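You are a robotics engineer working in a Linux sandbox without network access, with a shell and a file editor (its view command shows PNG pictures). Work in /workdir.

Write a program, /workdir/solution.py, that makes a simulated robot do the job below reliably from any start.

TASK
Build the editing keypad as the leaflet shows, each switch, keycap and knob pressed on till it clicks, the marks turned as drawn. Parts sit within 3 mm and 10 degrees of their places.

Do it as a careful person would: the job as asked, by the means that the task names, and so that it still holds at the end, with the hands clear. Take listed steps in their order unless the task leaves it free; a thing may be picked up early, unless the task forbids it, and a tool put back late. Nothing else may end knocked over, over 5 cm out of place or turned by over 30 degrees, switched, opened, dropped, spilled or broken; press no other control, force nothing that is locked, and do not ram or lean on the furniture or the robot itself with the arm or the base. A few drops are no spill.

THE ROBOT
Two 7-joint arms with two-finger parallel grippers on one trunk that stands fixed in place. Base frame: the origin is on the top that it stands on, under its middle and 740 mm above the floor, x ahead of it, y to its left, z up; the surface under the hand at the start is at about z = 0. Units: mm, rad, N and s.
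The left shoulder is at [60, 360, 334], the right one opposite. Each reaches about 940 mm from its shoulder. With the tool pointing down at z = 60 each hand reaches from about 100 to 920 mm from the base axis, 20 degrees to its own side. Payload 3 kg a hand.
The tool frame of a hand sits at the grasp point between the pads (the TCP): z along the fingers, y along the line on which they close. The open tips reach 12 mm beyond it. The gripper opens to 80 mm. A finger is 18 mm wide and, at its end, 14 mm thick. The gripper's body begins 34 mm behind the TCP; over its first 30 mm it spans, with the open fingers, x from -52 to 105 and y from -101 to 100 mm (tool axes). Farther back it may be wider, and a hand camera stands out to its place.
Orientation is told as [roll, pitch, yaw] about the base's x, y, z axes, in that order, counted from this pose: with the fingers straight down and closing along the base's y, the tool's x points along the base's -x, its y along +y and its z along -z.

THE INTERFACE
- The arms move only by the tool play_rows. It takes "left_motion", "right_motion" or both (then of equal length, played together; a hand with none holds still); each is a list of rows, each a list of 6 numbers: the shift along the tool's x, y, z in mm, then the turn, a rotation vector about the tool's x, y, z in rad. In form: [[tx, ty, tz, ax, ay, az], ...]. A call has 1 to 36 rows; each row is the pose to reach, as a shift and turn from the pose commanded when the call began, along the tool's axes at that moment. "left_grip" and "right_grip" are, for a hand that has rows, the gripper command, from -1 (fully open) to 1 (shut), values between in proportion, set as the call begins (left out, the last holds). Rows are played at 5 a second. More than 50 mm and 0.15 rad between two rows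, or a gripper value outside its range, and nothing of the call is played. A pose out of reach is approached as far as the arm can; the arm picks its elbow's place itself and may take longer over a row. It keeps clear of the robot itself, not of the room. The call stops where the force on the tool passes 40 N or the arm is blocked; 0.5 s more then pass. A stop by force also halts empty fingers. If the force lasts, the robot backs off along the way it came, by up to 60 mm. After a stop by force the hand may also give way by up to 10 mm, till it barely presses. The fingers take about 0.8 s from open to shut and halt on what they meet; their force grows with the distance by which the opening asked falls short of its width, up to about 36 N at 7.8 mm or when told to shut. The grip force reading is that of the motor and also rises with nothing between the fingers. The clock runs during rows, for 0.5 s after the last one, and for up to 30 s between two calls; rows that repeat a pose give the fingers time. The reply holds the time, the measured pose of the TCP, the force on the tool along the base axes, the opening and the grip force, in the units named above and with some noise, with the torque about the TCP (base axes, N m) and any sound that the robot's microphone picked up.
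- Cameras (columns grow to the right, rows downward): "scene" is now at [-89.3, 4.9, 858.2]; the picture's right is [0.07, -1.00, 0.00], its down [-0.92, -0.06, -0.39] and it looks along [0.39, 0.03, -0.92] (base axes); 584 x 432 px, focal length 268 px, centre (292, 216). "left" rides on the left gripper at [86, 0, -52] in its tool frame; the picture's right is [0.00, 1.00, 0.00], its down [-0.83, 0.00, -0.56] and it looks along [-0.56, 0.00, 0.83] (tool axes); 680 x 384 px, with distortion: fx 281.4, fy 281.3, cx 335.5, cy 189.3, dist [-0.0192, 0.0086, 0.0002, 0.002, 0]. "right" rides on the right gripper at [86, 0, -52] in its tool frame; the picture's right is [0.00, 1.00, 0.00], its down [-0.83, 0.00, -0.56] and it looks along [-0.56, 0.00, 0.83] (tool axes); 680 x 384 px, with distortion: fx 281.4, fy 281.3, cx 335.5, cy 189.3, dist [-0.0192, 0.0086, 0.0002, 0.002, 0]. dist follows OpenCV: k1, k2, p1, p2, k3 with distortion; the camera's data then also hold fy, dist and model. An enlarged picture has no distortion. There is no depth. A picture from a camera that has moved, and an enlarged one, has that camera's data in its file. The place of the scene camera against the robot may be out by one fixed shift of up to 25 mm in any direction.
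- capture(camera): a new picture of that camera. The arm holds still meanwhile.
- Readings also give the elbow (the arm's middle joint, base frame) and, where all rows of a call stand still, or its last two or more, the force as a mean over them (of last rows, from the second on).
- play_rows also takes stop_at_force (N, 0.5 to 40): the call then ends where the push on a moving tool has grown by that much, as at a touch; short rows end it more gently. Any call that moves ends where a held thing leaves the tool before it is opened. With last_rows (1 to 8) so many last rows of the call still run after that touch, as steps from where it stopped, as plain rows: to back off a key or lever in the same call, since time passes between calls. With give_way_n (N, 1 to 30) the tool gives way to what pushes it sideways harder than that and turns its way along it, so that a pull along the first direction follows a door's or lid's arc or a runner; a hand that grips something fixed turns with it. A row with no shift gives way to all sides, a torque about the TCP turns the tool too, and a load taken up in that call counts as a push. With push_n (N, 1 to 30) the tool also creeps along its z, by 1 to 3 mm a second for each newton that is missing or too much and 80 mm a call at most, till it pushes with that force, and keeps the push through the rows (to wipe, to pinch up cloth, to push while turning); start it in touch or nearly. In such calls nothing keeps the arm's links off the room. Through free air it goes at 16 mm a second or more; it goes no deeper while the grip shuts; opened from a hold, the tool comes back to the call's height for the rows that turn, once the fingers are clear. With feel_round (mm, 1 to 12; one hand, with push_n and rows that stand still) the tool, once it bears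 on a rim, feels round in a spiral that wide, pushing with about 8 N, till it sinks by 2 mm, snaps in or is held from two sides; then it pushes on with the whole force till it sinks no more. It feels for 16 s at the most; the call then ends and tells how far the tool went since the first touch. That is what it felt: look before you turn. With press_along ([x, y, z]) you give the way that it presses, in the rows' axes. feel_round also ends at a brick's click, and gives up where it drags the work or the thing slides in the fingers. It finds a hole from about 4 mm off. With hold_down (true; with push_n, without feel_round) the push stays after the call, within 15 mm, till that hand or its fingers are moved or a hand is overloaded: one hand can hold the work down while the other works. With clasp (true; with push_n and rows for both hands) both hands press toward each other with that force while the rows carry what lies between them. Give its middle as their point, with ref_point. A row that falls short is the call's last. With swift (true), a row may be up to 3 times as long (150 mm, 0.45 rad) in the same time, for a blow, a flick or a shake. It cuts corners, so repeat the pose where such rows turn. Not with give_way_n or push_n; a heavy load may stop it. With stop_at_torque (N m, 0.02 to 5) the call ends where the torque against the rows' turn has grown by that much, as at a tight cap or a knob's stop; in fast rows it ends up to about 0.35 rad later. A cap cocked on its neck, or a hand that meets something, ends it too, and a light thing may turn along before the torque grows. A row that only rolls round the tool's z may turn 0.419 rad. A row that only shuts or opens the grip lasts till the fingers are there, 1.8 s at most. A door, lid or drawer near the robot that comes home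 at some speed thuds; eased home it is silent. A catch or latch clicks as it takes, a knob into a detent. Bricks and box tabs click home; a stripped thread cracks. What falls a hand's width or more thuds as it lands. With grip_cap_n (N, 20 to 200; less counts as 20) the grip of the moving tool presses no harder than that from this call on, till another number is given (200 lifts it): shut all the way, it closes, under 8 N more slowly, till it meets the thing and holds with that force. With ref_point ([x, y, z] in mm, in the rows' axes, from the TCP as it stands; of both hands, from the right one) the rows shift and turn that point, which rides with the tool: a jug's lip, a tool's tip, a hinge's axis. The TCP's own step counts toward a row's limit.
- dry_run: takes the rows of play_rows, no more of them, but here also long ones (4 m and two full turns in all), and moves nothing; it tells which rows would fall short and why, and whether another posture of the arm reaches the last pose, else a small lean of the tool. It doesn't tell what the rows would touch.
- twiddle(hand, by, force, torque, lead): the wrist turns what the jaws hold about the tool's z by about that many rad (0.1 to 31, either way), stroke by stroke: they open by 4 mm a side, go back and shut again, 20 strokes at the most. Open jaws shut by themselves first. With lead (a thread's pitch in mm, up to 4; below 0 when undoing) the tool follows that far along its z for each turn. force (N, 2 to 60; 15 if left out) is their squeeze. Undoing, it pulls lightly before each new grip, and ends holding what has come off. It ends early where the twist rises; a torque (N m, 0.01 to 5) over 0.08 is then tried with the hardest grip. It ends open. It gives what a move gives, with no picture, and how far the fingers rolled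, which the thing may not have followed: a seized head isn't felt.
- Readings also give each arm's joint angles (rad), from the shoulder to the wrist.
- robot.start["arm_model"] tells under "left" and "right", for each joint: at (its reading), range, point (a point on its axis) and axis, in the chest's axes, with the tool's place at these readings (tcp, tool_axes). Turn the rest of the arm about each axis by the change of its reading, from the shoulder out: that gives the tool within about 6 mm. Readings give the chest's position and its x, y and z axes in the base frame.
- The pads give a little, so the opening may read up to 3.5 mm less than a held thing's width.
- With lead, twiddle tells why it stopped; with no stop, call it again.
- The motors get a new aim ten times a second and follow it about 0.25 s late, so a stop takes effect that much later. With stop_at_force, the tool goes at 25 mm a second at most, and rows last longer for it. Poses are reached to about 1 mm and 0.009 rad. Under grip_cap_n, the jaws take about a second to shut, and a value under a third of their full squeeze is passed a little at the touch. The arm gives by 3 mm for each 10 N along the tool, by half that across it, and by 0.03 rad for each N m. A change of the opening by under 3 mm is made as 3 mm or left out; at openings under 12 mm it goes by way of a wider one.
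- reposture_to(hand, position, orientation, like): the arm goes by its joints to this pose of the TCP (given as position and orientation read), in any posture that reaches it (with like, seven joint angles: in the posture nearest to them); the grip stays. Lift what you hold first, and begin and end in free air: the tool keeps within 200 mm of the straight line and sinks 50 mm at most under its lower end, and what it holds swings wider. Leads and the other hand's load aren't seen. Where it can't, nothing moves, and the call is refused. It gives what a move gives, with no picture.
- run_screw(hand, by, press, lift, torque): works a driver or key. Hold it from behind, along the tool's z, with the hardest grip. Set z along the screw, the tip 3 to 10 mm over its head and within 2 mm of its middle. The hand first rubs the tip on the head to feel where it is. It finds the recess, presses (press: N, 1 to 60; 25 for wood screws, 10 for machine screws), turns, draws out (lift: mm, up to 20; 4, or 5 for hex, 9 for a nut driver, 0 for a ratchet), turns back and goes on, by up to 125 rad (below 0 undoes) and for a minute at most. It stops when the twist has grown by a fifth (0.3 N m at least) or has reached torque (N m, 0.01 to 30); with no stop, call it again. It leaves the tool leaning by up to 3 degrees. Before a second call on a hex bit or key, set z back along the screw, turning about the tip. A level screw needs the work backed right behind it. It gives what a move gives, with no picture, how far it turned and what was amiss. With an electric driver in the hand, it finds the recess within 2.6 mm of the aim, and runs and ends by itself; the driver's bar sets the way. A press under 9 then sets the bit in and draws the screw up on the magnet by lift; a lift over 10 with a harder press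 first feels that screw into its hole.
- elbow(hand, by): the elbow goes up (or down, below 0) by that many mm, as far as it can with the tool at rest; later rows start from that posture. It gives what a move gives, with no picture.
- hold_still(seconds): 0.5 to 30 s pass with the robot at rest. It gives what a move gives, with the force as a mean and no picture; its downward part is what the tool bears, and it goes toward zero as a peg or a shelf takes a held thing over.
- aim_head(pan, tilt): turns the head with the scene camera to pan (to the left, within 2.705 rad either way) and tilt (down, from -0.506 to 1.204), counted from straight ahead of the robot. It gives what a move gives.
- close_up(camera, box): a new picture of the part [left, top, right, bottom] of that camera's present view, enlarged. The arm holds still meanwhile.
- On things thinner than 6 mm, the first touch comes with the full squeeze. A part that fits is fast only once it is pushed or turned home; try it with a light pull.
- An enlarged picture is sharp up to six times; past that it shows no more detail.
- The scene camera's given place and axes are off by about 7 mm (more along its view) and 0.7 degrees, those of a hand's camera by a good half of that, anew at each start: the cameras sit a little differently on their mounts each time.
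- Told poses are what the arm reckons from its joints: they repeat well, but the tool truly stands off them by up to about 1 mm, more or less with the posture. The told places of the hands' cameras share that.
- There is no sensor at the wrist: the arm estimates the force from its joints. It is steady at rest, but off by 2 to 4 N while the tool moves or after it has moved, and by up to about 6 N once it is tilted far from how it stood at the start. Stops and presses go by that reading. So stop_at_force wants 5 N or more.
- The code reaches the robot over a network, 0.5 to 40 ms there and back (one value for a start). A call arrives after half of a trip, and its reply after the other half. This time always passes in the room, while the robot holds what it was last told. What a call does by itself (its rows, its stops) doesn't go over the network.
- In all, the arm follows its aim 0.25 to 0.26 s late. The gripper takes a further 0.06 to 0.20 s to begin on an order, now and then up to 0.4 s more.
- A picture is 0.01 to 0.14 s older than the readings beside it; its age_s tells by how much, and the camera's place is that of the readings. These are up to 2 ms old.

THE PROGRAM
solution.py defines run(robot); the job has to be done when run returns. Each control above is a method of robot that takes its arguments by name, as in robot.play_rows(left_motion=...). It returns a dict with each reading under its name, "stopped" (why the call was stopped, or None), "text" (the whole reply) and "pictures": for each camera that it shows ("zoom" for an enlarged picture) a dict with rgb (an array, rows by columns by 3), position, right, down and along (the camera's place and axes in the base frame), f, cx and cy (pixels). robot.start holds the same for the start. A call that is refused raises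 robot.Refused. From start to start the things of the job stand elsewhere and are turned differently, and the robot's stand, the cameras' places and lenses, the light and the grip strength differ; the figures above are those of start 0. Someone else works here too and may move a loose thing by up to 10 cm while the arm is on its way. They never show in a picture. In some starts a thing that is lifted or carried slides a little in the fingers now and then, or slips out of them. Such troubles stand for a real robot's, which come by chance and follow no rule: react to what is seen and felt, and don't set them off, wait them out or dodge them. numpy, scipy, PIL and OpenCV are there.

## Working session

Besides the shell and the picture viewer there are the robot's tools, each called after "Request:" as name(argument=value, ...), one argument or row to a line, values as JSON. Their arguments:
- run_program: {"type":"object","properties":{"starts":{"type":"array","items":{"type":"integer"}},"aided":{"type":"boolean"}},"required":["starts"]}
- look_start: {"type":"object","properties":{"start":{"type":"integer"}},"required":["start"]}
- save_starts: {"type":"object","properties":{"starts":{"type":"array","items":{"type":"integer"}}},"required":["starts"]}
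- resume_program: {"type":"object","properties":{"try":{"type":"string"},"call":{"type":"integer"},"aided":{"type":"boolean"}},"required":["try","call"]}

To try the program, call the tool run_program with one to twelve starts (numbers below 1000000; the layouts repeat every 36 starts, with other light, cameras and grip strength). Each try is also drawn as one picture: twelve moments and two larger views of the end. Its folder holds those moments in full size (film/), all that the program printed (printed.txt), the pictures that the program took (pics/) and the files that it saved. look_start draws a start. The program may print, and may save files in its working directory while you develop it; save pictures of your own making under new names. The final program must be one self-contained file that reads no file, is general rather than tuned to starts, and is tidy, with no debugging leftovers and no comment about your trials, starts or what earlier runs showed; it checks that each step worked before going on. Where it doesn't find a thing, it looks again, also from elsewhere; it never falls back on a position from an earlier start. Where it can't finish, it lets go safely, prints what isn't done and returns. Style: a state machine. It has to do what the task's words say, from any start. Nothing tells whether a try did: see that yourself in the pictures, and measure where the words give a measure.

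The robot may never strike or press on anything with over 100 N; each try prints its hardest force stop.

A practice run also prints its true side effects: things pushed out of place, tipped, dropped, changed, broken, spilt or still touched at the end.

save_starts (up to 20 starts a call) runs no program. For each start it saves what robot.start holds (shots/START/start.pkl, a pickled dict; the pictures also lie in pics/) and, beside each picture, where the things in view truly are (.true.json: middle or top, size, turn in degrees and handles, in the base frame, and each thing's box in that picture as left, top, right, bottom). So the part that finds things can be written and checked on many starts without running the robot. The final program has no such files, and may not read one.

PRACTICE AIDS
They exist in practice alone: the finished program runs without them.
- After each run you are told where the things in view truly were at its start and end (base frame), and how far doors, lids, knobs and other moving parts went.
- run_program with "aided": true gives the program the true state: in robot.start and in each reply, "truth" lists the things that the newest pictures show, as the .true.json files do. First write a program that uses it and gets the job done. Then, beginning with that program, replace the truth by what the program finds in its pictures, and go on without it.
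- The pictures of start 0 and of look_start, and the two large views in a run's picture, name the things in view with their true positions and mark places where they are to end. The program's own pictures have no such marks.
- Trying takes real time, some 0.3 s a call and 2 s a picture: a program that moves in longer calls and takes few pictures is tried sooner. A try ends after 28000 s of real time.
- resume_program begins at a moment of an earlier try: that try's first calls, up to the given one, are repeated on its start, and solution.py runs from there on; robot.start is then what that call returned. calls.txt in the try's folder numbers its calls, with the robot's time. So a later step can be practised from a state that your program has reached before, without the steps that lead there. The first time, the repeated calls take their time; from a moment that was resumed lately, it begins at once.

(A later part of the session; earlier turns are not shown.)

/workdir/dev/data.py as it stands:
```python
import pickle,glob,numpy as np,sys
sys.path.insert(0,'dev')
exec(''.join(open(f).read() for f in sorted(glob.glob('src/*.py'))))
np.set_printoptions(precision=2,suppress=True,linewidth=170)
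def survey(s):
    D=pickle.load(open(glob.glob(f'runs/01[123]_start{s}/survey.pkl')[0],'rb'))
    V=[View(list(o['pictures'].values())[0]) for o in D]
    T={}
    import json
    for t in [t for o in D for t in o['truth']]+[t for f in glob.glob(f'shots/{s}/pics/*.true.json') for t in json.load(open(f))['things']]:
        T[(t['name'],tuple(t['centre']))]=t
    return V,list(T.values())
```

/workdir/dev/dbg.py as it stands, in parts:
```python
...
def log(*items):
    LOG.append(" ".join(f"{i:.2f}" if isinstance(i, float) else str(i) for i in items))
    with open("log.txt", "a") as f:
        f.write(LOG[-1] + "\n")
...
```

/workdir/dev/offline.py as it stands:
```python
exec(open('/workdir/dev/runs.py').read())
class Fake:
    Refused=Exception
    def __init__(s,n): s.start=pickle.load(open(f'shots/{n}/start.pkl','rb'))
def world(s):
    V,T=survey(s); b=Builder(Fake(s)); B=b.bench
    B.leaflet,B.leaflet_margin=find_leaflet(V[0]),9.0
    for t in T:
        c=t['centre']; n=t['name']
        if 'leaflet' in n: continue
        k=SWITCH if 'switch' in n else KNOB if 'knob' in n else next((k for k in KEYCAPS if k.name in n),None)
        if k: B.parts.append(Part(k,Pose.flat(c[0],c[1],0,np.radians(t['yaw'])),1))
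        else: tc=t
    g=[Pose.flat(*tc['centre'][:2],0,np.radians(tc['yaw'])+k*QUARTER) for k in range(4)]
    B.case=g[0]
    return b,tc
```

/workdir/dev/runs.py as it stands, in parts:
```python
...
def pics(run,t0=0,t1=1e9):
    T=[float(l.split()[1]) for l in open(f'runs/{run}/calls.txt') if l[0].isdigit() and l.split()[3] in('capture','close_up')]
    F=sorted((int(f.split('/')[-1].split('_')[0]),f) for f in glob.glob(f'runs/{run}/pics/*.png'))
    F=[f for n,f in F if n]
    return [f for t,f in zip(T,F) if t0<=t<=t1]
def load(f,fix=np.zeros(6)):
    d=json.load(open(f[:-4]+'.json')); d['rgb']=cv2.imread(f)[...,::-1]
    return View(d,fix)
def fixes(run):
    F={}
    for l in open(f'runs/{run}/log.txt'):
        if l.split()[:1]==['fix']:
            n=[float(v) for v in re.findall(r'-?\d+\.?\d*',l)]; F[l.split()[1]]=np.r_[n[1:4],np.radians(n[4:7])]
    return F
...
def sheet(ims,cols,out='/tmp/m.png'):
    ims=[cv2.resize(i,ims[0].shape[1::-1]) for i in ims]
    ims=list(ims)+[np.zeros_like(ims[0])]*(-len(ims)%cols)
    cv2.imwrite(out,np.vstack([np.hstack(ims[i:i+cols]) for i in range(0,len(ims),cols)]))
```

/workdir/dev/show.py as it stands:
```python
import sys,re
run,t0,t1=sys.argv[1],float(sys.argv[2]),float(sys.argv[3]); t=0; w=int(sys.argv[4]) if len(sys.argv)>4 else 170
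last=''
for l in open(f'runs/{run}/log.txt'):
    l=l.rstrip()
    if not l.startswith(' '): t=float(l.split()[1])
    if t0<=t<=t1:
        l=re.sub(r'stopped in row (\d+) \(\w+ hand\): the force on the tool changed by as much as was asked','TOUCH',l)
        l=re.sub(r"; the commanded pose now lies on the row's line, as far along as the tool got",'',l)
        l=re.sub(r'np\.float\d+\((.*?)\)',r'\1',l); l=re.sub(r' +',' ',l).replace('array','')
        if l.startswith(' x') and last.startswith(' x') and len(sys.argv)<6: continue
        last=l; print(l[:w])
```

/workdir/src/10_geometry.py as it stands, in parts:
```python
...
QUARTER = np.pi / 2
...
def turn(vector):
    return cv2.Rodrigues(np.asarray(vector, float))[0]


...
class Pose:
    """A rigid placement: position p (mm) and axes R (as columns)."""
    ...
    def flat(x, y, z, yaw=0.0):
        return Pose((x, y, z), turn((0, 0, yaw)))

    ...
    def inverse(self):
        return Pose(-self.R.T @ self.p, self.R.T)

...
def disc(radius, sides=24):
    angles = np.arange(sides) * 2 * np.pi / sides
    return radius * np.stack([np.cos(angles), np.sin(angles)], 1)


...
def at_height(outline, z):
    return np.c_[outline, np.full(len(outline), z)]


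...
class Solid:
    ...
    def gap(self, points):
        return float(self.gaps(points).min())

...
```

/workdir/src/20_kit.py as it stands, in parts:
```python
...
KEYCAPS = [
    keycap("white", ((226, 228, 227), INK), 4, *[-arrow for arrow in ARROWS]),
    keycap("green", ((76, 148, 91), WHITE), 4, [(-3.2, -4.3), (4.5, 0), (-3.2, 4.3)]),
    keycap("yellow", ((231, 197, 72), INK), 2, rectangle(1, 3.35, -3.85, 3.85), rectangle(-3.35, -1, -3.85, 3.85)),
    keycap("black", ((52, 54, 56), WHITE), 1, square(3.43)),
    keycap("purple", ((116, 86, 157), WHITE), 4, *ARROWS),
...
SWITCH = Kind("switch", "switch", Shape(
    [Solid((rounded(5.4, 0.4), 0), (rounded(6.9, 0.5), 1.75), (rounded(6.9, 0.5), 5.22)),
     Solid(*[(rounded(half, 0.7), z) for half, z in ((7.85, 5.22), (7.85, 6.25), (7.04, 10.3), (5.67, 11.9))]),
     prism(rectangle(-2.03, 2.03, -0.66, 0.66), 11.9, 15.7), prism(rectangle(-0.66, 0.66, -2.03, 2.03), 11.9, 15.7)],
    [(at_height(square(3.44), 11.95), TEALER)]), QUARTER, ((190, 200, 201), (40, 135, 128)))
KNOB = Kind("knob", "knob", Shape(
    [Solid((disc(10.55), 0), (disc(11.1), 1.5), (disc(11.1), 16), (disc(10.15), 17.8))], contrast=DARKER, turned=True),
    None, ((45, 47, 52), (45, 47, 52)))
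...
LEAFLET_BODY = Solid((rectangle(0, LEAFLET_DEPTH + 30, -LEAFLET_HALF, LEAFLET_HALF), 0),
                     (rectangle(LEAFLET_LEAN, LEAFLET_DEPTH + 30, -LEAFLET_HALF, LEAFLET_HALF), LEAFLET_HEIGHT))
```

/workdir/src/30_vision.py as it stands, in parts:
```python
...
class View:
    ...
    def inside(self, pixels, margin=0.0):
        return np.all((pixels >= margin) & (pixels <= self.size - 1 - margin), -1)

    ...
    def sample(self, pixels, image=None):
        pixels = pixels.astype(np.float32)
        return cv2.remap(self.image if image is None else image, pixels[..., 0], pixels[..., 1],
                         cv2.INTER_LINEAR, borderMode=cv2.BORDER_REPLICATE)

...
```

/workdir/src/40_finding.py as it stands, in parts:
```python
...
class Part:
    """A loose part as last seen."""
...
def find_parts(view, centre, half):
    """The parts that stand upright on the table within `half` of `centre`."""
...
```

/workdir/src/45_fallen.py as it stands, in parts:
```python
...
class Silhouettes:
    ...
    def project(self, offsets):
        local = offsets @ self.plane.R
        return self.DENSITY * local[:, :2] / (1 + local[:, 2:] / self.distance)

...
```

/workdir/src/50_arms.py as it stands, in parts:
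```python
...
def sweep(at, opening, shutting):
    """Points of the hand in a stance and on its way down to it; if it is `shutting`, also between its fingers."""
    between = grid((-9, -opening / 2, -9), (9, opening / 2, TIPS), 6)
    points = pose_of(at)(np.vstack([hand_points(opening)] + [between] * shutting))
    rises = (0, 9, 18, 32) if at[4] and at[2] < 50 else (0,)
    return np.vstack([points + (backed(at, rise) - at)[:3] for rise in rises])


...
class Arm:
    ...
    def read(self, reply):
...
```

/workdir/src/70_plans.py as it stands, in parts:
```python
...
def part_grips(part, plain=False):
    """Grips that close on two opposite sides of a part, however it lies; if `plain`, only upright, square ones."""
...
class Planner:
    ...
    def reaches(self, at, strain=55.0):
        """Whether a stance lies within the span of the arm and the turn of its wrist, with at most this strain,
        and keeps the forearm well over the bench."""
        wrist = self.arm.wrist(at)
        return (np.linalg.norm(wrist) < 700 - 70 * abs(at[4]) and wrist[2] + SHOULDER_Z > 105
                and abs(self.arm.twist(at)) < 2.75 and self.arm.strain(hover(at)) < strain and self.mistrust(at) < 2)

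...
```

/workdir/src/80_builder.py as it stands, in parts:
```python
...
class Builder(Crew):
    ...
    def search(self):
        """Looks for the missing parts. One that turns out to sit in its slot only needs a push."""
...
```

View /workdir/runs/038_start252/film.png

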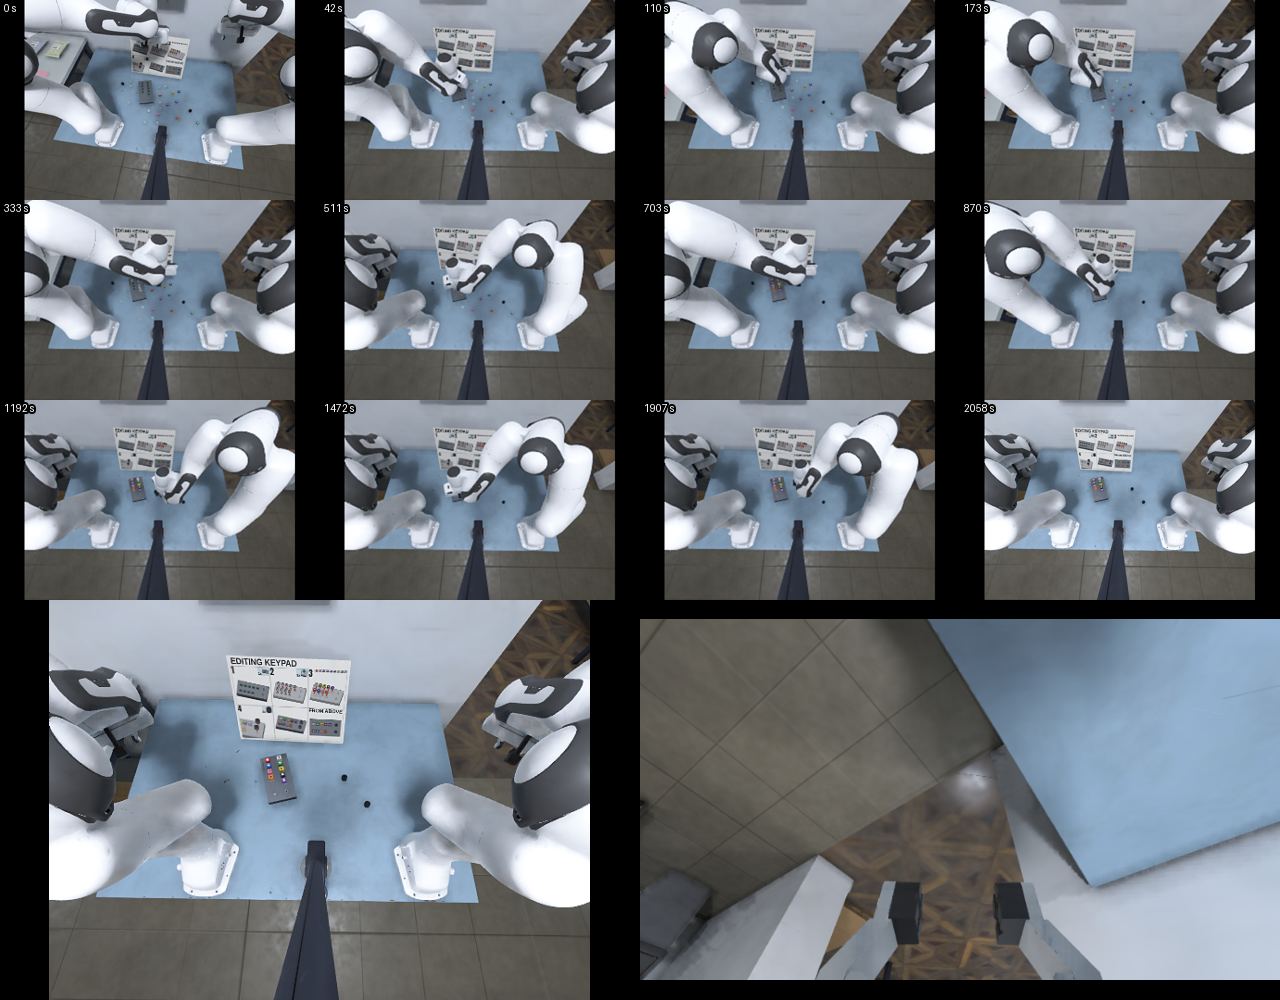

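```bash
cd /workdir && python dev/brief.py 'runs/038_start252*' | tail -24 | head -17| cut -c1-330; grep "fix " runs/038_start252/log.txt;  python dev/show.py 038_start252 1696 1760 200 | cut -c1-200 | head -60
```

```text
674 l gree(151,-237,-0.3)>Non
680 l gree(147,-245,-0.5)>Non z-0.5 w17.4
715 l gree(256,-62)>gre z0.2 w17.0 h0.7,-0.3/1.0 T2.7 P4.2* a0.2/1.0
746 x3 l knob(383,362)>k1 z0.3 w21.1 <FORCED> <DROP> <search> S S E[kn z23.7 t178 0.87;kn z23.7 t179 0.87]
784 x10 l knob(296,182,-0.5)>Non z0.3 w20.6 <search> S E[kn z0.2 t91 0.77]
836 x10 l knob(338,28)>Non z0.2 w21.0
859 l knob(395,33)>k1 z0.1 w21.0 <FORCED> <DROP> <search> S
880 l knob(332,79)>k1 z-0.5 w21.1 h0.1,-0.6/1.0 T0.3 C0.4 C0.5 C2.6 P4.8 h0.6,0.2/0.5 <ASIDE>
929 l knob(363,30)>k1 z0.1 w20.6 h0.4,-0.4/1.0 T-0.7 C0.6 C1.4 <!!> P4.6 C4.5 P4.6 h-0.2,-0.3/0.1 <ASIDE>
981 l knob(311,10)>k1 z0.2 w21.1 h0.1,-0.4/1.0 T-0.9 C-0.8 C0.2 C2.6 P4.8 h-0.3,-0.4/0.1 <ASIDE>
1031 l knob(267,-31)>k1 z0.1 w21.0 h1.5,-0.3/0.9 T0.3 C0.5 C0.8 C2.4 P5.8 h-0.7,0.3/0.5 <ASIDE>
1083 r knob(309,-70)>k1 z-0.2 w20.6 h0.0,-0.1/0.9 h-0.2,0.0/1.0 T-0.4 C-0.2 C-0.1 C0.5 h-0.1,-0.6/1.0 T0.3 C0.2 C0.2 C0.7 h0.1,-0.5/1.0 T0.1 C0.3 C0.1 C0.3 h0.1,-0.2/1.0 <ASIDE>
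1190 r knob(280,-20)>k1 z-0.4 w21.1 h0.2,0.3/1.0 T-0.5 C-0.0 C0.5 C1.4 <!!> P4.1 h-0.6,-0.3/0.1 <ASIDE>
1247 x4 r knob(315,-58)>k2 z0.6 w21.1 h0.9,0.1/1.0 T0.1 C0.1 C0.7 C1.1 h-0.2,-1.0/1.0 T-0.4 C-0.4 C-0.2 C0.8 h-0.2,-1.0/1.0 T-0.4 C-0.3 C0.3 C1.5 P3.2 h-2.2,-1.7/1.0 <ASIDE>
1342 r knob(259,-49)>k2 z-0.1 w21.1 h0.6,-0.1/1.0 T-0.7 C-0.5 C-0.2 C1.0 h-0.6,-1.0/0.9 T0.6 C0.7 C1.7 P3.8 C3.7 P3.7 h-1.3,-1.2/1.0 T2.5 P2.5 C2.4 P2.5 C2.5 P2.5 C2.5 P2.5 h0.8,-0.7/0.8 <ASIDE>
1453 r knob(302,-11)>k1 z-0.1 w21.0 h0.7,0.1/1.0 T-0.1 C0.2 C0.5 C1.0 h-0.6,-0.9/1.0 T0.4 C0.3 C0.3 C0.9 h0.2,-0.8/1.0 T0.0 C0.0 C0.2 C0.6 h0.1,-0.7/1.0 <ASIDE>
1547 r knob(339,31)>k1 z-0.5 w21.1 h0.6,0.0/0.9 T0.5 C0.6 C1.3 P4.7 C4.6 P4.6 h0.8,0.4/0.2 <ASIDE>
    fix left 6 [-3.68 -2.17 -1.33] [ 0.21  0.03 -0.45] [334.2  164.54   0.24] -165.37 0.01 True
    fix left 6 [-3.69 -2.18 -1.33] [ 0.21  0.03 -0.45] [334.2  164.54   0.24] -165.37 0.01 True
    fix right 5 [-1.81 -3.69 -7.79] [ 0.14  0.16 -0.35] [334.67 165.18  -0.24] -164.90 0.01 True
    fix right 5 [-1.83 -3.69 -7.78] [ 0.14  0.17 -0.37] [334.67 165.18  -0.24] -164.87 0.01 True
    fix right 5 [-1.07 -3.75 -7.75] [ 0.09 -0.02 -0.15] [330.67 152.08  -0.19] -164.70 0.01 True
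    fix right 5 [-1.07 -3.75 -7.74] [ 0.09 -0.02 -0.15] [330.67 152.08  -0.19] -164.71 0.01 True
choose 1696.20
 JOB right knob [261.29 -47.91 16.5 2.09 0. ] -> knob 1 [270.78 114.02 54.5 -2.87 0. ] 1
approach 1696.20
 seen [ 0.03 -0.26 -0. ] 0.83
take 1697.90
 creep [-0.02 0.26 0.1 ] [0.11 0. 0.08]
 gripped 0.00 21.10
carry 1702.70
aim 1706.80
 held [0.6 0.48 0.16] [-0.22 -0.24 -0. ] 0.98 0.98 [ 0.89 0.48 16.66]
 case [330.77 151.83 -0.64] -164.75 [ 0.7 -0.25 -0.64]
 creep [-0.25 -0.03 -0.02] [0.29 0. 0.27]
press 1710.00
 . right 1711.50 TOUCH None [270.3 114. 54.6] [ 0.2 -0.4 -0.3] 21.10
 touch -0.58 False 13.30
 circle -0.58 False [-2. -3.3 11.5] [0.57 1.09]
 circle -0.38 False [ 1.7 0.4 10.6] [1.07 0.99]
 circle 0.62 False [ 4.7 -0.5 7.5] [ 1.87 -0.11]
aim 1729.20
 held [-0.35 -0.04 -1.01] [-0.18 -0.11 -0. ] 1.00 1.00 [ 0.54 0.44 15.65]
 case [330.76 151.98 -0.49] -164.65 [-0.01 0.15 0.15]
 creep [0.12 0.23 0.04] [-0.23 0.11 -0.04]
press 1732.50
 . right 1733.70 TOUCH None [270.8 114.5 53.7] [ 1.7 1.4 -1. ] 21.10
 touch -0.53 False 13.30
 circle -0.03 False [ 1.5 -0.1 8.5] [0.67 1.09]
 circle 0.27 False [2. 0.3 7.6] [1.77 0.59]
 circle 1.17 False [ 4.7 -0.1 8.4] [ 2.87 -0.31]
 . right 1753.20 TOUCH None [272.1 114. 49.6] [1.5 1. 0.8] 21.10
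 push 3.57 False [1.5 1. 0.8]
aim 1754.30
 held [-2.32 0.03 -1.77] [-0.33 -0.3 -0. ] 1.00 1.00 [-1.79 0.47 13.88]
 case [330.77 152.2 -0.63] -164.59 [ 0.02 0.23 -0.14]
 creep [-0.42 -0.12 -0.15] [ 0. 0. -0.09]
press 1757.50
 . right 1759.40 TOUCH None [273.1 115.6 49.9] [-0.5 0.6 -1.6] 21.10
 touch 1.35 False 13.30
 . right 1761.50 TOUCH None [273.1 115.6 49.8] [ 1.4 0. -0.8] 21.10
 push 1.45 False [ 1.4 0. -0.8]
 circle 1.55 False [-0.9 0.7 5.8] [-0.72 0.68]
 . right 1767.20 TOUCH None [272.3 115.8 49.7] [ 1.6 -1.7 1. ] 21.10
 push 1.55 False [ 1.6 -1.7 1. ]
 circle 1.35 False [3.7 1.2 5.3] [ 1.18 -0.42]
 . right 1774.90 TOUCH None [273.4 114.8 49.9] [2.1 0.3 2.2] 21.10
 push 1.35 False [2.1 0.3 2.2]
 circle 1.45 False [ 5.6 -1.2 8.2] [2.18 0.28]
 . right 1785.40 stopped in row 10 (right hand): the force on the tool passed its limit at 41 N (the readings are from after the stop); the commanded pose is now the measured one None [275.2 115.3 49.
 push 1.45 False [2. 0. 3.3]
```

```bash
cd /workdir && cat > /tmp/a.py <<'EOF'
exec(open('/workdir/dev/runs.py').read())
run='038_start252'
P=[f for f in pics(run,762,784) if 'zoom' in f][-3:]+[f for f in pics(run,812,836) if 'zoom' in f][-4:]+[f for f in pics(run,840,935) if 'zoom' in f][:13]
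print(P)
ims=[cv2.resize(cv2.imread(f),(400,226)) for f in P]
for i,f in zip(ims,P): cv2.putText(i,f.split('/')[-1],(5,20),0,0.6,(0,0,255),2)
sheet(ims,4)
EOF
python /tmp/a.py; sed -n 1,120p src/40_finding.py
```

```text
['runs/038_start252/pics/857_zoom.png', 'runs/038_start252/pics/860_zoom.png', 'runs/038_start252/pics/863_zoom.png', 'runs/038_start252/pics/902_zoom.png', 'runs/038_start252/pics/906_zoom.png', 'runs/038_start252/pics/909_zoom.png', 'runs/038_start252/pics/922_zoom.png', 'runs/038_start252/pics/939_zoom.png', 'runs/038_start252/pics/943_zoom.png', 'runs/038_start252/pics/959_zoom.png', 'runs/038_start252/pics/962_zoom.png', 'runs/038_start252/pics/966_zoom.png', 'runs/038_start252/pics/977_zoom.png', 'runs/038_start252/pics/992_zoom.png', 'runs/038_start252/pics/1003_zoom.png', 'runs/038_start252/pics/1007_zoom.png']


# ---------------------------------------------------------------- finding things

TABLE_AREA = np.array([(-100.0, -660.0), (680.0, 760.0)])  # where there may be table
TABLE_WIDTH = 1225.0


class Part:
    """A loose part as last seen."""

    def __init__(self, kind, pose, score):
        self.kind, self.pose, self.score = kind, pose, score
        self.middle, self.bottom = pose(kind.middle), pose(kind.points)[:, 2].min()
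        self.standing = bool(pose.R[2, 2] > 0.98 and self.bottom < 3)  # upright on the table


class MarkBank:
    """The marks of all kinds at all turns, as small pictures to compare with."""

    DENSITY, HALF, LEVEL = 1.5, 10, 11.0

    def __init__(self):
        size = 2 * self.HALF + 1
        self.window = np.hypot(*(np.mgrid[:size, :size] - self.HALF)) <= 6.2 * self.DENSITY
        self.entries = [(kind, yaw) for kind in KINDS if kind.shape.marks
                        for yaw in np.arange(0, kind.period - 0.01, np.radians(10))]
        masks = []
        for kind, yaw in self.entries:
            mask = np.zeros((8 * size, 8 * size), np.uint8)
            for outline, _ in kind.shape.marks:
                corners = 8 * (Pose.flat(0, 0, 0, yaw)(outline)[:, :2] * self.DENSITY + self.HALF) + 3.5
                cv2.fillPoly(mask, [np.round(16 * corners).astype(np.int32)], 255, shift=4)
            mask = cv2.resize(mask, (size, size), interpolation=cv2.INTER_AREA) / np.float32(255)
            masks.append(cv2.GaussianBlur(mask, (0, 0), 0.6)[self.window])
        self.shares = np.mean(masks, 1)
        self.masks = np.array(masks) - self.shares[:, None]
        self.power = (self.masks ** 2).sum(1)
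        blurred = np.array([(1, 0), (0.15, 0.85)])
        self.colours = np.log(np.array([blurred @ kind.colours for kind, _ in self.entries]) + 45)

    def scan(self, image, seen):
        """Rows of (score, column, row, entry), best first, wherever a mark and its colours match."""
        kernel = self.window.astype(np.float32) / self.window.sum()
        mean = cv2.filter2D(image, -1, kernel)
        spread = (cv2.filter2D(image ** 2, -1, kernel) - mean ** 2).sum(2)
        whole = cv2.erode(seen.astype(np.uint8), np.ones(kernel.shape, np.uint8), borderValue=0) > 0
        spots = np.argwhere((spread > (0.2 * mean.mean(2) + 2) ** 2) & whole)
        windows = np.lib.stride_tricks.sliding_window_view(image, kernel.shape, (0, 1))
        hits = [np.zeros((0, 4))]
        for rows, columns in (spots[k:k + 3000].T for k in range(0, len(spots), 3000)):
            values = windows[rows - self.HALF, columns - self.HALF][..., self.window]
            steps = (values.reshape(-1, values.shape[2]) @ self.masks.T / self.power).reshape(len(rows), 3, -1)
            explained = (steps ** 2).sum(1) * self.power / ((spread[rows, columns, None] + 60) * self.window.sum())
            spot, entry = np.nonzero(explained > 0.45)
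            step = steps[spot, :, entry]
            body = mean[rows[spot], columns[spot]] - step * self.shares[entry, None]
            odd = np.log(np.maximum(np.stack([body, body + step], 1), 0) + 45) - self.colours[entry]
            hue = odd - odd.mean(2, keepdims=True)
            mismatch = (((odd[:, 0] - odd[:, 1]).mean(1) / 0.9) ** 2 + (hue[:, 0] ** 2).sum(1) / 0.55 ** 2
                        + ((hue[:, 0] - hue[:, 1]) ** 2).sum(1) / 0.7 ** 2)
            hits.append(np.c_[explained[spot, entry] * np.exp(-mismatch), columns[spot], rows[spot], entry])
        hits = np.vstack(hits)
        hits = hits[hits[:, 0] > 0.45]
        return hits[np.argsort(-hits[:, 0])]


MARKS = MarkBank()


def find_parts(view, centre, half):
    """The parts that stand upright on the table within `half` of `centre`."""
    image, seen = view.flatten(Pose((*centre[:2], MARKS.LEVEL)), np.add(half, 16), MARKS.DENSITY)
    middle = (np.array(image.shape[1::-1]) - 1) / 2
    parts = []

    def add(kind, pixel, height, yaws, reaches):
        seen_at = np.r_[centre[:2] + (pixel - middle) / MARKS.DENSITY, MARKS.LEVEL]
        x, y, _ = view.on_level(view.project(seen_at), height)
        fits = [fit([view], kind.shape, Pose.flat(x, y, 0, yaw), reaches=reaches) for yaw in yaws]
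        parts.append(max((Part(kind, pose, likeness(kind, pose, edges)) for pose, edges in fits),
                         key=lambda part: part.score))

    hits = MARKS.scan(image, seen)
    while len(hits):
        distances = np.linalg.norm(hits[:, 1:3] - hits[0, 1:3], axis=1) / MARKS.DENSITY
        kind, yaws = MARKS.entries[int(hits[0, 3])][0], []
        for entry in hits[(distances < 2) & (hits[:, 0] > 0.88 * hits[0, 0]), 3]:
            rival, yaw = MARKS.entries[int(entry)]
            if rival is kind and all(abs(wrap(yaw - other, kind.period)) > 0.3 for other in yaws):
                yaws.append(yaw)
        add(kind, hits[0, 1:3], kind.face, yaws[:5], (1.2, 0.6, 0.5))
        hits = hits[distances > 12]
    grey = np.log(image.mean(2) + 10)
    darkness = cv2.GaussianBlur(grey, (0, 0), 20 * MARKS.DENSITY) - cv2.GaussianBlur(grey, (0, 0), 6 * MARKS.DENSITY)
    for row, column in np.argwhere((darkness == cv2.dilate(darkness, np.ones((31, 31)))) & (darkness > 0.15) & seen):
        patch = cv2.getRectSubPix(image, (17, 17), (float(column), float(row)))
        if np.ptp(np.median(patch, (0, 1))) < 30 and np.percentile(patch, 95) < 2 * np.median(patch) + 25:
            add(KNOB, np.array([column, row]), KNOB.top / 2, [0.0], (7, 4, 2, 1))
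    return distinct([part for part in parts if borne_out(part, view)])


def borne_out(part, view):
    """Whether a view shows the whole of a fitted part, and as clearly as it should from that far."""
    least = 0.78 if part.kind.shape.marks and view.scale(part.middle) > 3 else 0.62
    return part.score > least and view.inside(view.project(part.pose(part.kind.points))).all()


def likeness(kind, pose, edges):
    """From 0 to 1, how well the pictures bear out a fitted part."""
    outline = agreement(edges, pose, False)
    return (outline + agreement(edges, pose)) / 2 if kind.shape.marks else outline


def distinct(parts):
    kept = []
    for part in sorted(parts, key=lambda part: -part.score):
        if all(np.linalg.norm(part.pose.p[:2] - other.pose.p[:2]) > 13 for other in kept):
            kept.append(part)
    return kept
```

View /tmp/m.png

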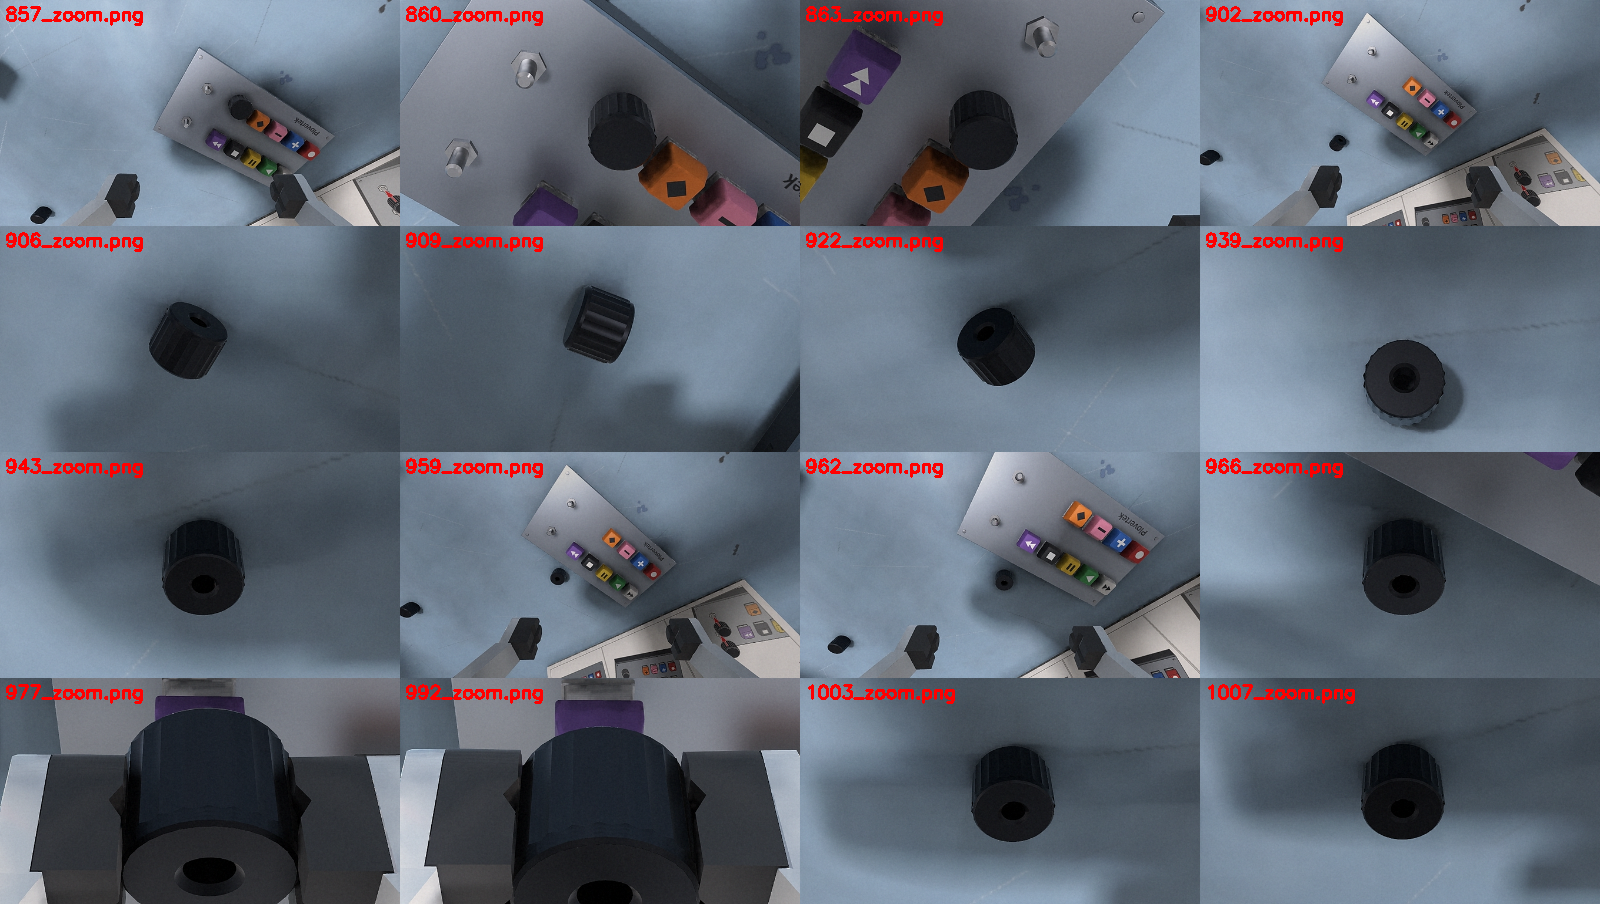

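```bash
cd /workdir && grep " scene " runs/038_start256/log.txt; python dev/show.py 038_start256 1143 1215 200 | grep -v ' odd ' | cut -c1-220 | head -40; cat > /tmp/a.py <<'EOF'
exec(open('/workdir/dev/runs.py').read())
run='038_start256'
P=[f for f in pics(run,1155,1200)]
print(P)
ims=[cv2.resize(cv2.imread(f),(500,282)) for f in P[:9]]
sheet(ims,3)
EOF
python /tmp/a.py
```

```text
    scene -422.00 [-15.14 -10.16   9.9 ] [ 0.3  -0.18  0.13] leaflet (array([494.73, 229.4 ,   0.  ]), 2.076040551554541)
take 1147.50
 creep [-0.1 -0.38 0.3 ] [-0.11 -0.29 0.13]
 gripped 0.30 17.10
carry 1152.80
 FORCED [394.7 157.2 77.4]
mishap 1163.20
 MISHAP 0.00 [394.7 157.3 77.9]
choose 1165.00
search 1165.00
 case [354.21 127.97 -0.44] -115.83 [-0.53 -0.7 -0.23]
 suspects []
 suspects [(0.31, 483, 81, 8), (0.1, 290, 221, 8), (0.1, 436, 185, 34), (0.08, 349, 141, 34), (0.08, 451, 201, 8), (0.07, 384, 201, 34)]
 examined [483.43 81.3 8. ] [486.43 81.3 5. ] [('green keycap', ([485.99, 82.41, 4.7 ]), -1.0, 175, 0.93)]
choose 1180.00
 stuck green keycap [485.99 82.41 4.7 ] 0
survey 1180.00
 case [350.17 128.05 5.7 ] -115.76 [-4.04 0.09 6.14]
 parts [('knob', 500, -60)] ['green keycap', 'knob']
choose 1193.50
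search 1193.50
 case [353.9 129.34 0.11] -115.62 [ 3.72 1.29 -5.59]
 suspects []
 suspects [(0.31, 475, 85, 8), (0.09, 357, 33, 34), (0.07, 491, 65, 8), (0.06, 491, 105, 8), (0.06, 420, 209, 8), (0.06, 408, 205, 34)]
 x left [450.55 85.3 93. 0.92 0.15] 3 row 8, 9 (row 8: joint 7 at its end (1 is at the shoulder); short by 138.0 mm and 0.0 rad; another posture of the arm reaches the last pose)
 examined [475.55 85.3 8. ] [484.55 82.3 5. ] [('green keycap', ([485.51, 83.11, 4.87]), -0.4, 179, 0.9), ('knob', ([485.64, 83.31, 4.15]), -7.4, 87, 0.56)]
['runs/038_start256/pics/1169_zoom.png', 'runs/038_start256/pics/1172_zoom.png', 'runs/038_start256/pics/1175_zoom.png', 'runs/038_start256/pics/1178_zoom.png', 'runs/038_start256/pics/1181_zoom.png', 'runs/038_start256/pics/1187_scene.png', 'runs/038_start256/pics/1188_zoom.png', 'runs/038_start256/pics/1189_zoom.png', 'runs/038_start256/pics/1190_zoom.png', 'runs/038_start256/pics/1191_zoom.png', 'runs/038_start256/pics/1192_zoom.png', 'runs/038_start256/pics/1193_zoom.png', 'runs/038_start256/pics/1194_zoom.png', 'runs/038_start256/pics/1195_zoom.png', 'runs/038_start256/pics/1196_zoom.png', 'runs/038_start256/pics/1197_zoom.png', 'runs/038_start256/pics/1198_zoom.png', 'runs/038_start256/pics/1199_zoom.png', 'runs/038_start256/pics/1200_zoom.png']
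```

View /tmp/m.png

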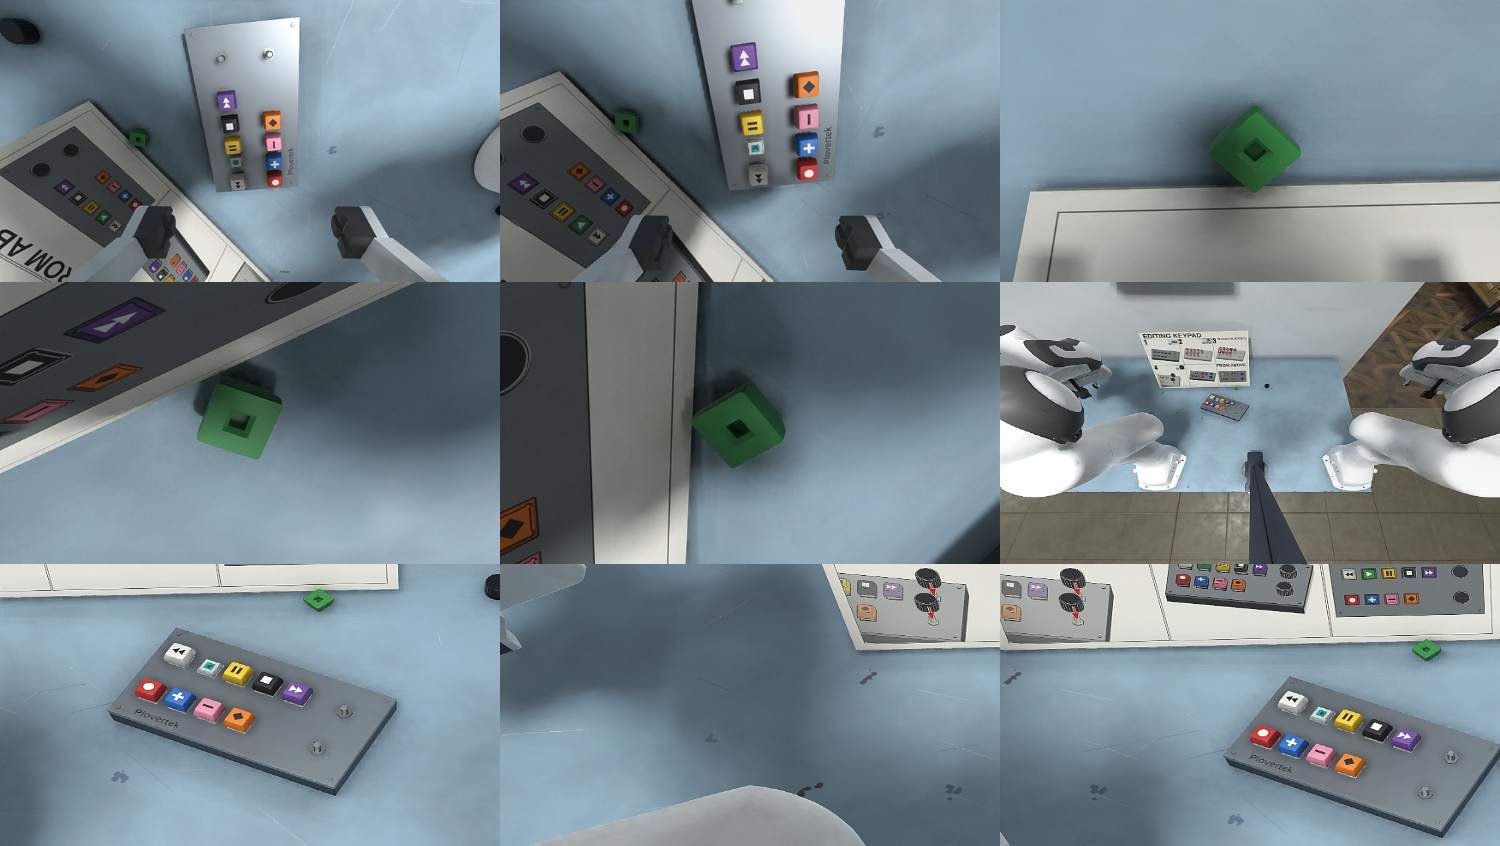

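```bash
cd /workdir && cat > /tmp/a.py <<'EOF'
exec(open('/workdir/dev/offline.py').read())
b,tc=world(4); B=b.bench; B.parts=[]; B.case=Pose.flat(300,150,0,np.radians(-100))
B.leaflet=Pose.flat(494.73,229.4,0,np.radians(2.08))
rng=np.random.default_rng(1)
def rest(kind,R,y):
    pts=kind.points@R.T; p=np.array([0,y,-pts[:,2].min()])
    pose=Pose(p,R); 
    x=(-(pose(kind.points)[:,0]-pose(kind.points)[:,2]*152/265)).min()
    return B.leaflet@Pose(p+(x-0.5,0,0),R)
for kind in (KEYCAPS[1],SWITCH,KNOB):
  for name,R0 in (('up',np.eye(3)),('down',turn((np.pi,0,0))),('side',turn((1.75,0,0)) if kind is not KNOB else turn((QUARTER,0,0)))):
    row=[]
    for yaw in np.radians([0,20,45,70,90,135] if name=='side' else [0,15,30,45]):
        part=Part(kind,rest(kind,turn((0,0,yaw))@R0,-140),1); B.parts=[part]
        G=[g for g in part_grips(part) if any(P.reaches(g.at) for P in b.planners.values())]
        B.leaflet_margin=0
        best=[]
        for g in G:
            pts=sweep(g.at,g.gape,True)
            if pts[:,2].min()>0: best.append((LEAFLET_BODY.gap(B.leaflet.inverse()(pts)),g.awkwardness))
        best=np.array(best)
        row.append('%5.1f (%5.1f)'%(best[:,0].max(), best[best[:,1]<1.6,0].max()))
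    print(kind.name[:6],name,*row)
EOF
python /tmp/a.py
```

```text
green  up   6.4 (  6.4)   6.4 (  4.2)   6.9 (  4.3)   4.6 (  1.9)
green  down   4.7 (  4.7)   4.3 (  2.1)   4.5 (  1.1)   2.1 ( -1.4)
green  side  10.8 (  9.9)   9.2 (  6.1)   5.7 (  0.8)   7.0 (  3.8)   6.4 (  5.5)   5.7 (  0.9)
switch up   5.7 (  5.6)   5.5 (  5.3)   5.9 (  3.5)   3.6 (  1.2)
switch down   5.5 (  3.8)   5.2 (  3.2)   5.6 (  2.0)   3.3 ( -0.4)
switch side   8.6 (  6.9)   7.1 (  3.6)   3.7 (  0.1)   5.8 (  2.2)   6.7 (  5.0)   3.7 (  0.1)
knob up  10.3 ( 10.3)  10.3 ( 10.3)  10.3 ( 10.3)  10.3 ( 10.3)
knob down  11.2 (  9.6)  11.2 (  9.6)  11.2 (  9.6)  11.2 (  9.6)
knob side  11.4 (  8.7)  11.7 (  7.3)   8.9 (  1.6)  12.1 (  7.7)  13.0 ( 10.4)   9.0 (  1.6)
```

```bash
cd /workdir && cat > dev/t_bore.py <<'EOF'
exec(open('/workdir/dev/offline.py').read())
def dark(view,pose,z):
    mid,ring=(np.median(view.sample(view.project(pose(at_height(o,z)))[None]).mean(2)) for o in (np.vstack([disc(0.8,6),disc(1.8,12)]),disc(6.8)))
    return np.log((ring+4)/(mid+4)),ring
out=[]
for r in sorted(glob.glob('runs/03[678]_*')):
    run=os.path.basename(r) if 0 else r.split('/')[1]
    F=fixes(run); L=open(f'{r}/log.txt').read().split('\n'); row=[]
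    for i,l in enumerate(L):
        if 'JOB' in l and ' knob [' in l and len(row)<5:
            n=list(map(float,re.search(r'\[([^\]]*)\]',l).group(1).split())); side=l.split()[1]
            T=[float(x.split()[1]) for x in L[i:i+12] if x.startswith('take')]
            if not T or not any('seen' in x for x in L[i:i+4]): continue
            P=pics(run,T[0]-1.5,T[0]+0.3)
            if not P: continue
            v=load(P[-1],F[side])
            for p in find_parts(v,np.array(n[:3]),(20,20)):
                if p.kind is KNOB: row.append('%.2f(%d)'%dark(v,p.pose,KNOB.top))
    S=[l for l in L if l.startswith('    scene')]; sc=[]
    if S:
        n=[float(v) for v in re.findall(r'-?\d+\.?\d*',S[0])]; fx=np.r_[n[1:4],np.radians(n[4:7])]
        t=[float(l.split()[1]) for l in L if l.startswith('choose')][0]
        K=[list(map(float,m)) for l in [l for l in L if l.startswith('    parts')][:1] for m in re.findall(r"'knob', (-?\d+), (-?\d+)",l)]
        for f in pics(run,t-22,t+.1):
            v=load(f,fx)
            if v.told.p[2]<700 or 'zoom' not in f: continue
            for k in K:
                if v.inside(v.project((*k,9)),30):
                    for p in find_parts(v,np.r_[k,0],(10,10)):
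                        if p.kind is KNOB: sc.append('%.2f(%d)'%dark(v,p.pose,KNOB.top))
    print(run,*row,'|',*sc,flush=True)
EOF
time python dev/t_bore.py
```

```text
036_start145 0.02(11) 0.01(14) | -0.02(36) 0.02(38)
036_start152 -0.01(31) 0.01(53) 0.01(32) | -0.01(51) 0.01(37) -0.01(37)
036_start155 0.01(16) -0.03(15) |
036_start156 |
036_start157 -0.03(45) 0.01(21) -0.01(27) |
036_start160 -0.02(36) 0.00(29) | 0.01(36)
036_start180 0.01(31) -0.01(16) -0.01(32) | 0.00(35) -0.00(35) 0.01(35)
036_start182 0.02(27) -0.01(31) | -0.01(25)
036_start185 -0.02(51) -0.00(22) -0.01(34) | -0.04(32) -0.02(31) 0.00(31) -0.01(25) -0.04(24) -0.03(29) -0.06(31)
036_start190 -0.00(27) 0.00(37) |
036_start195 0.02(22) -0.00(26) -0.01(20) | -0.01(39)
036_start197 -0.02(22) -0.00(49) 0.02(24) |
037_start216 -0.01(33) 0.04(22) -0.01(39) 0.00(32) -0.03(24) |
037_start217 -0.03(18) 0.01(19) -0.04(14) -0.02(26) |
037_start219 |
037_start220 0.02(17) 0.02(20) -0.01(20) -0.00(76) 0.01(18) | 0.00(36)
037_start222 0.00(20) 0.01(47) -0.00(38) 0.02(22) | 0.00(45)
037_start223 -0.03(30) 0.01(27) |
037_start224 0.01(44) -0.00(34) 0.01(34) 0.02(57) -0.01(31) |
037_start225 -0.01(17) -0.01(22) 0.00(20) -0.00(42) 0.01(16) | -0.02(26)
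037_start227 -0.00(18) -0.02(23) |
037_start230 0.00(25) 0.01(34) | -0.00(38)
037_start232 0.00(27) 0.02(26) -0.01(20) | -0.02(35)
037_start235 0.01(20) -0.00(17) 0.00(59) 0.04(14) -0.05(11) | 0.03(25) 0.03(35) -0.01(34) 0.02(25) 0.00(25)
038_start219 0.01(22) -0.01(36) -0.00(33) | 0.03(34) -0.00(30) 0.01(33)
038_start227 -0.00(19) 1.79(21) 1.65(19) 1.70(20) 1.84(24) |
038_start252 0.03(22) 1.62(20) 1.87(31) 1.42(14) 1.48(16) |
038_start253 -0.02(18) -0.02(15) 0.04(14) | -0.01(37)
038_start254 0.01(15) -0.00(21) 0.01(33) | -0.01(28) -0.02(27)
038_start256 |
038_start257 0.04(48) -0.05(19) -0.01(58) -0.01(31) | 0.00(28)
038_start259 | 0.00(34)
038_start262 0.00(20) -0.01(35) 0.01(16) 0.02(33) | 0.00(37)
038_start264 |
038_start267 -0.01(29) 0.01(39) 0.00(31) -0.02(34) -0.01(32) | -0.01(39)
038_start269 0.04(18) 0.02(21) -0.02(18) -0.01(44) -0.01(19) |
real	0m13.173s
user	0m23.411s
sys	0m0.607s
```

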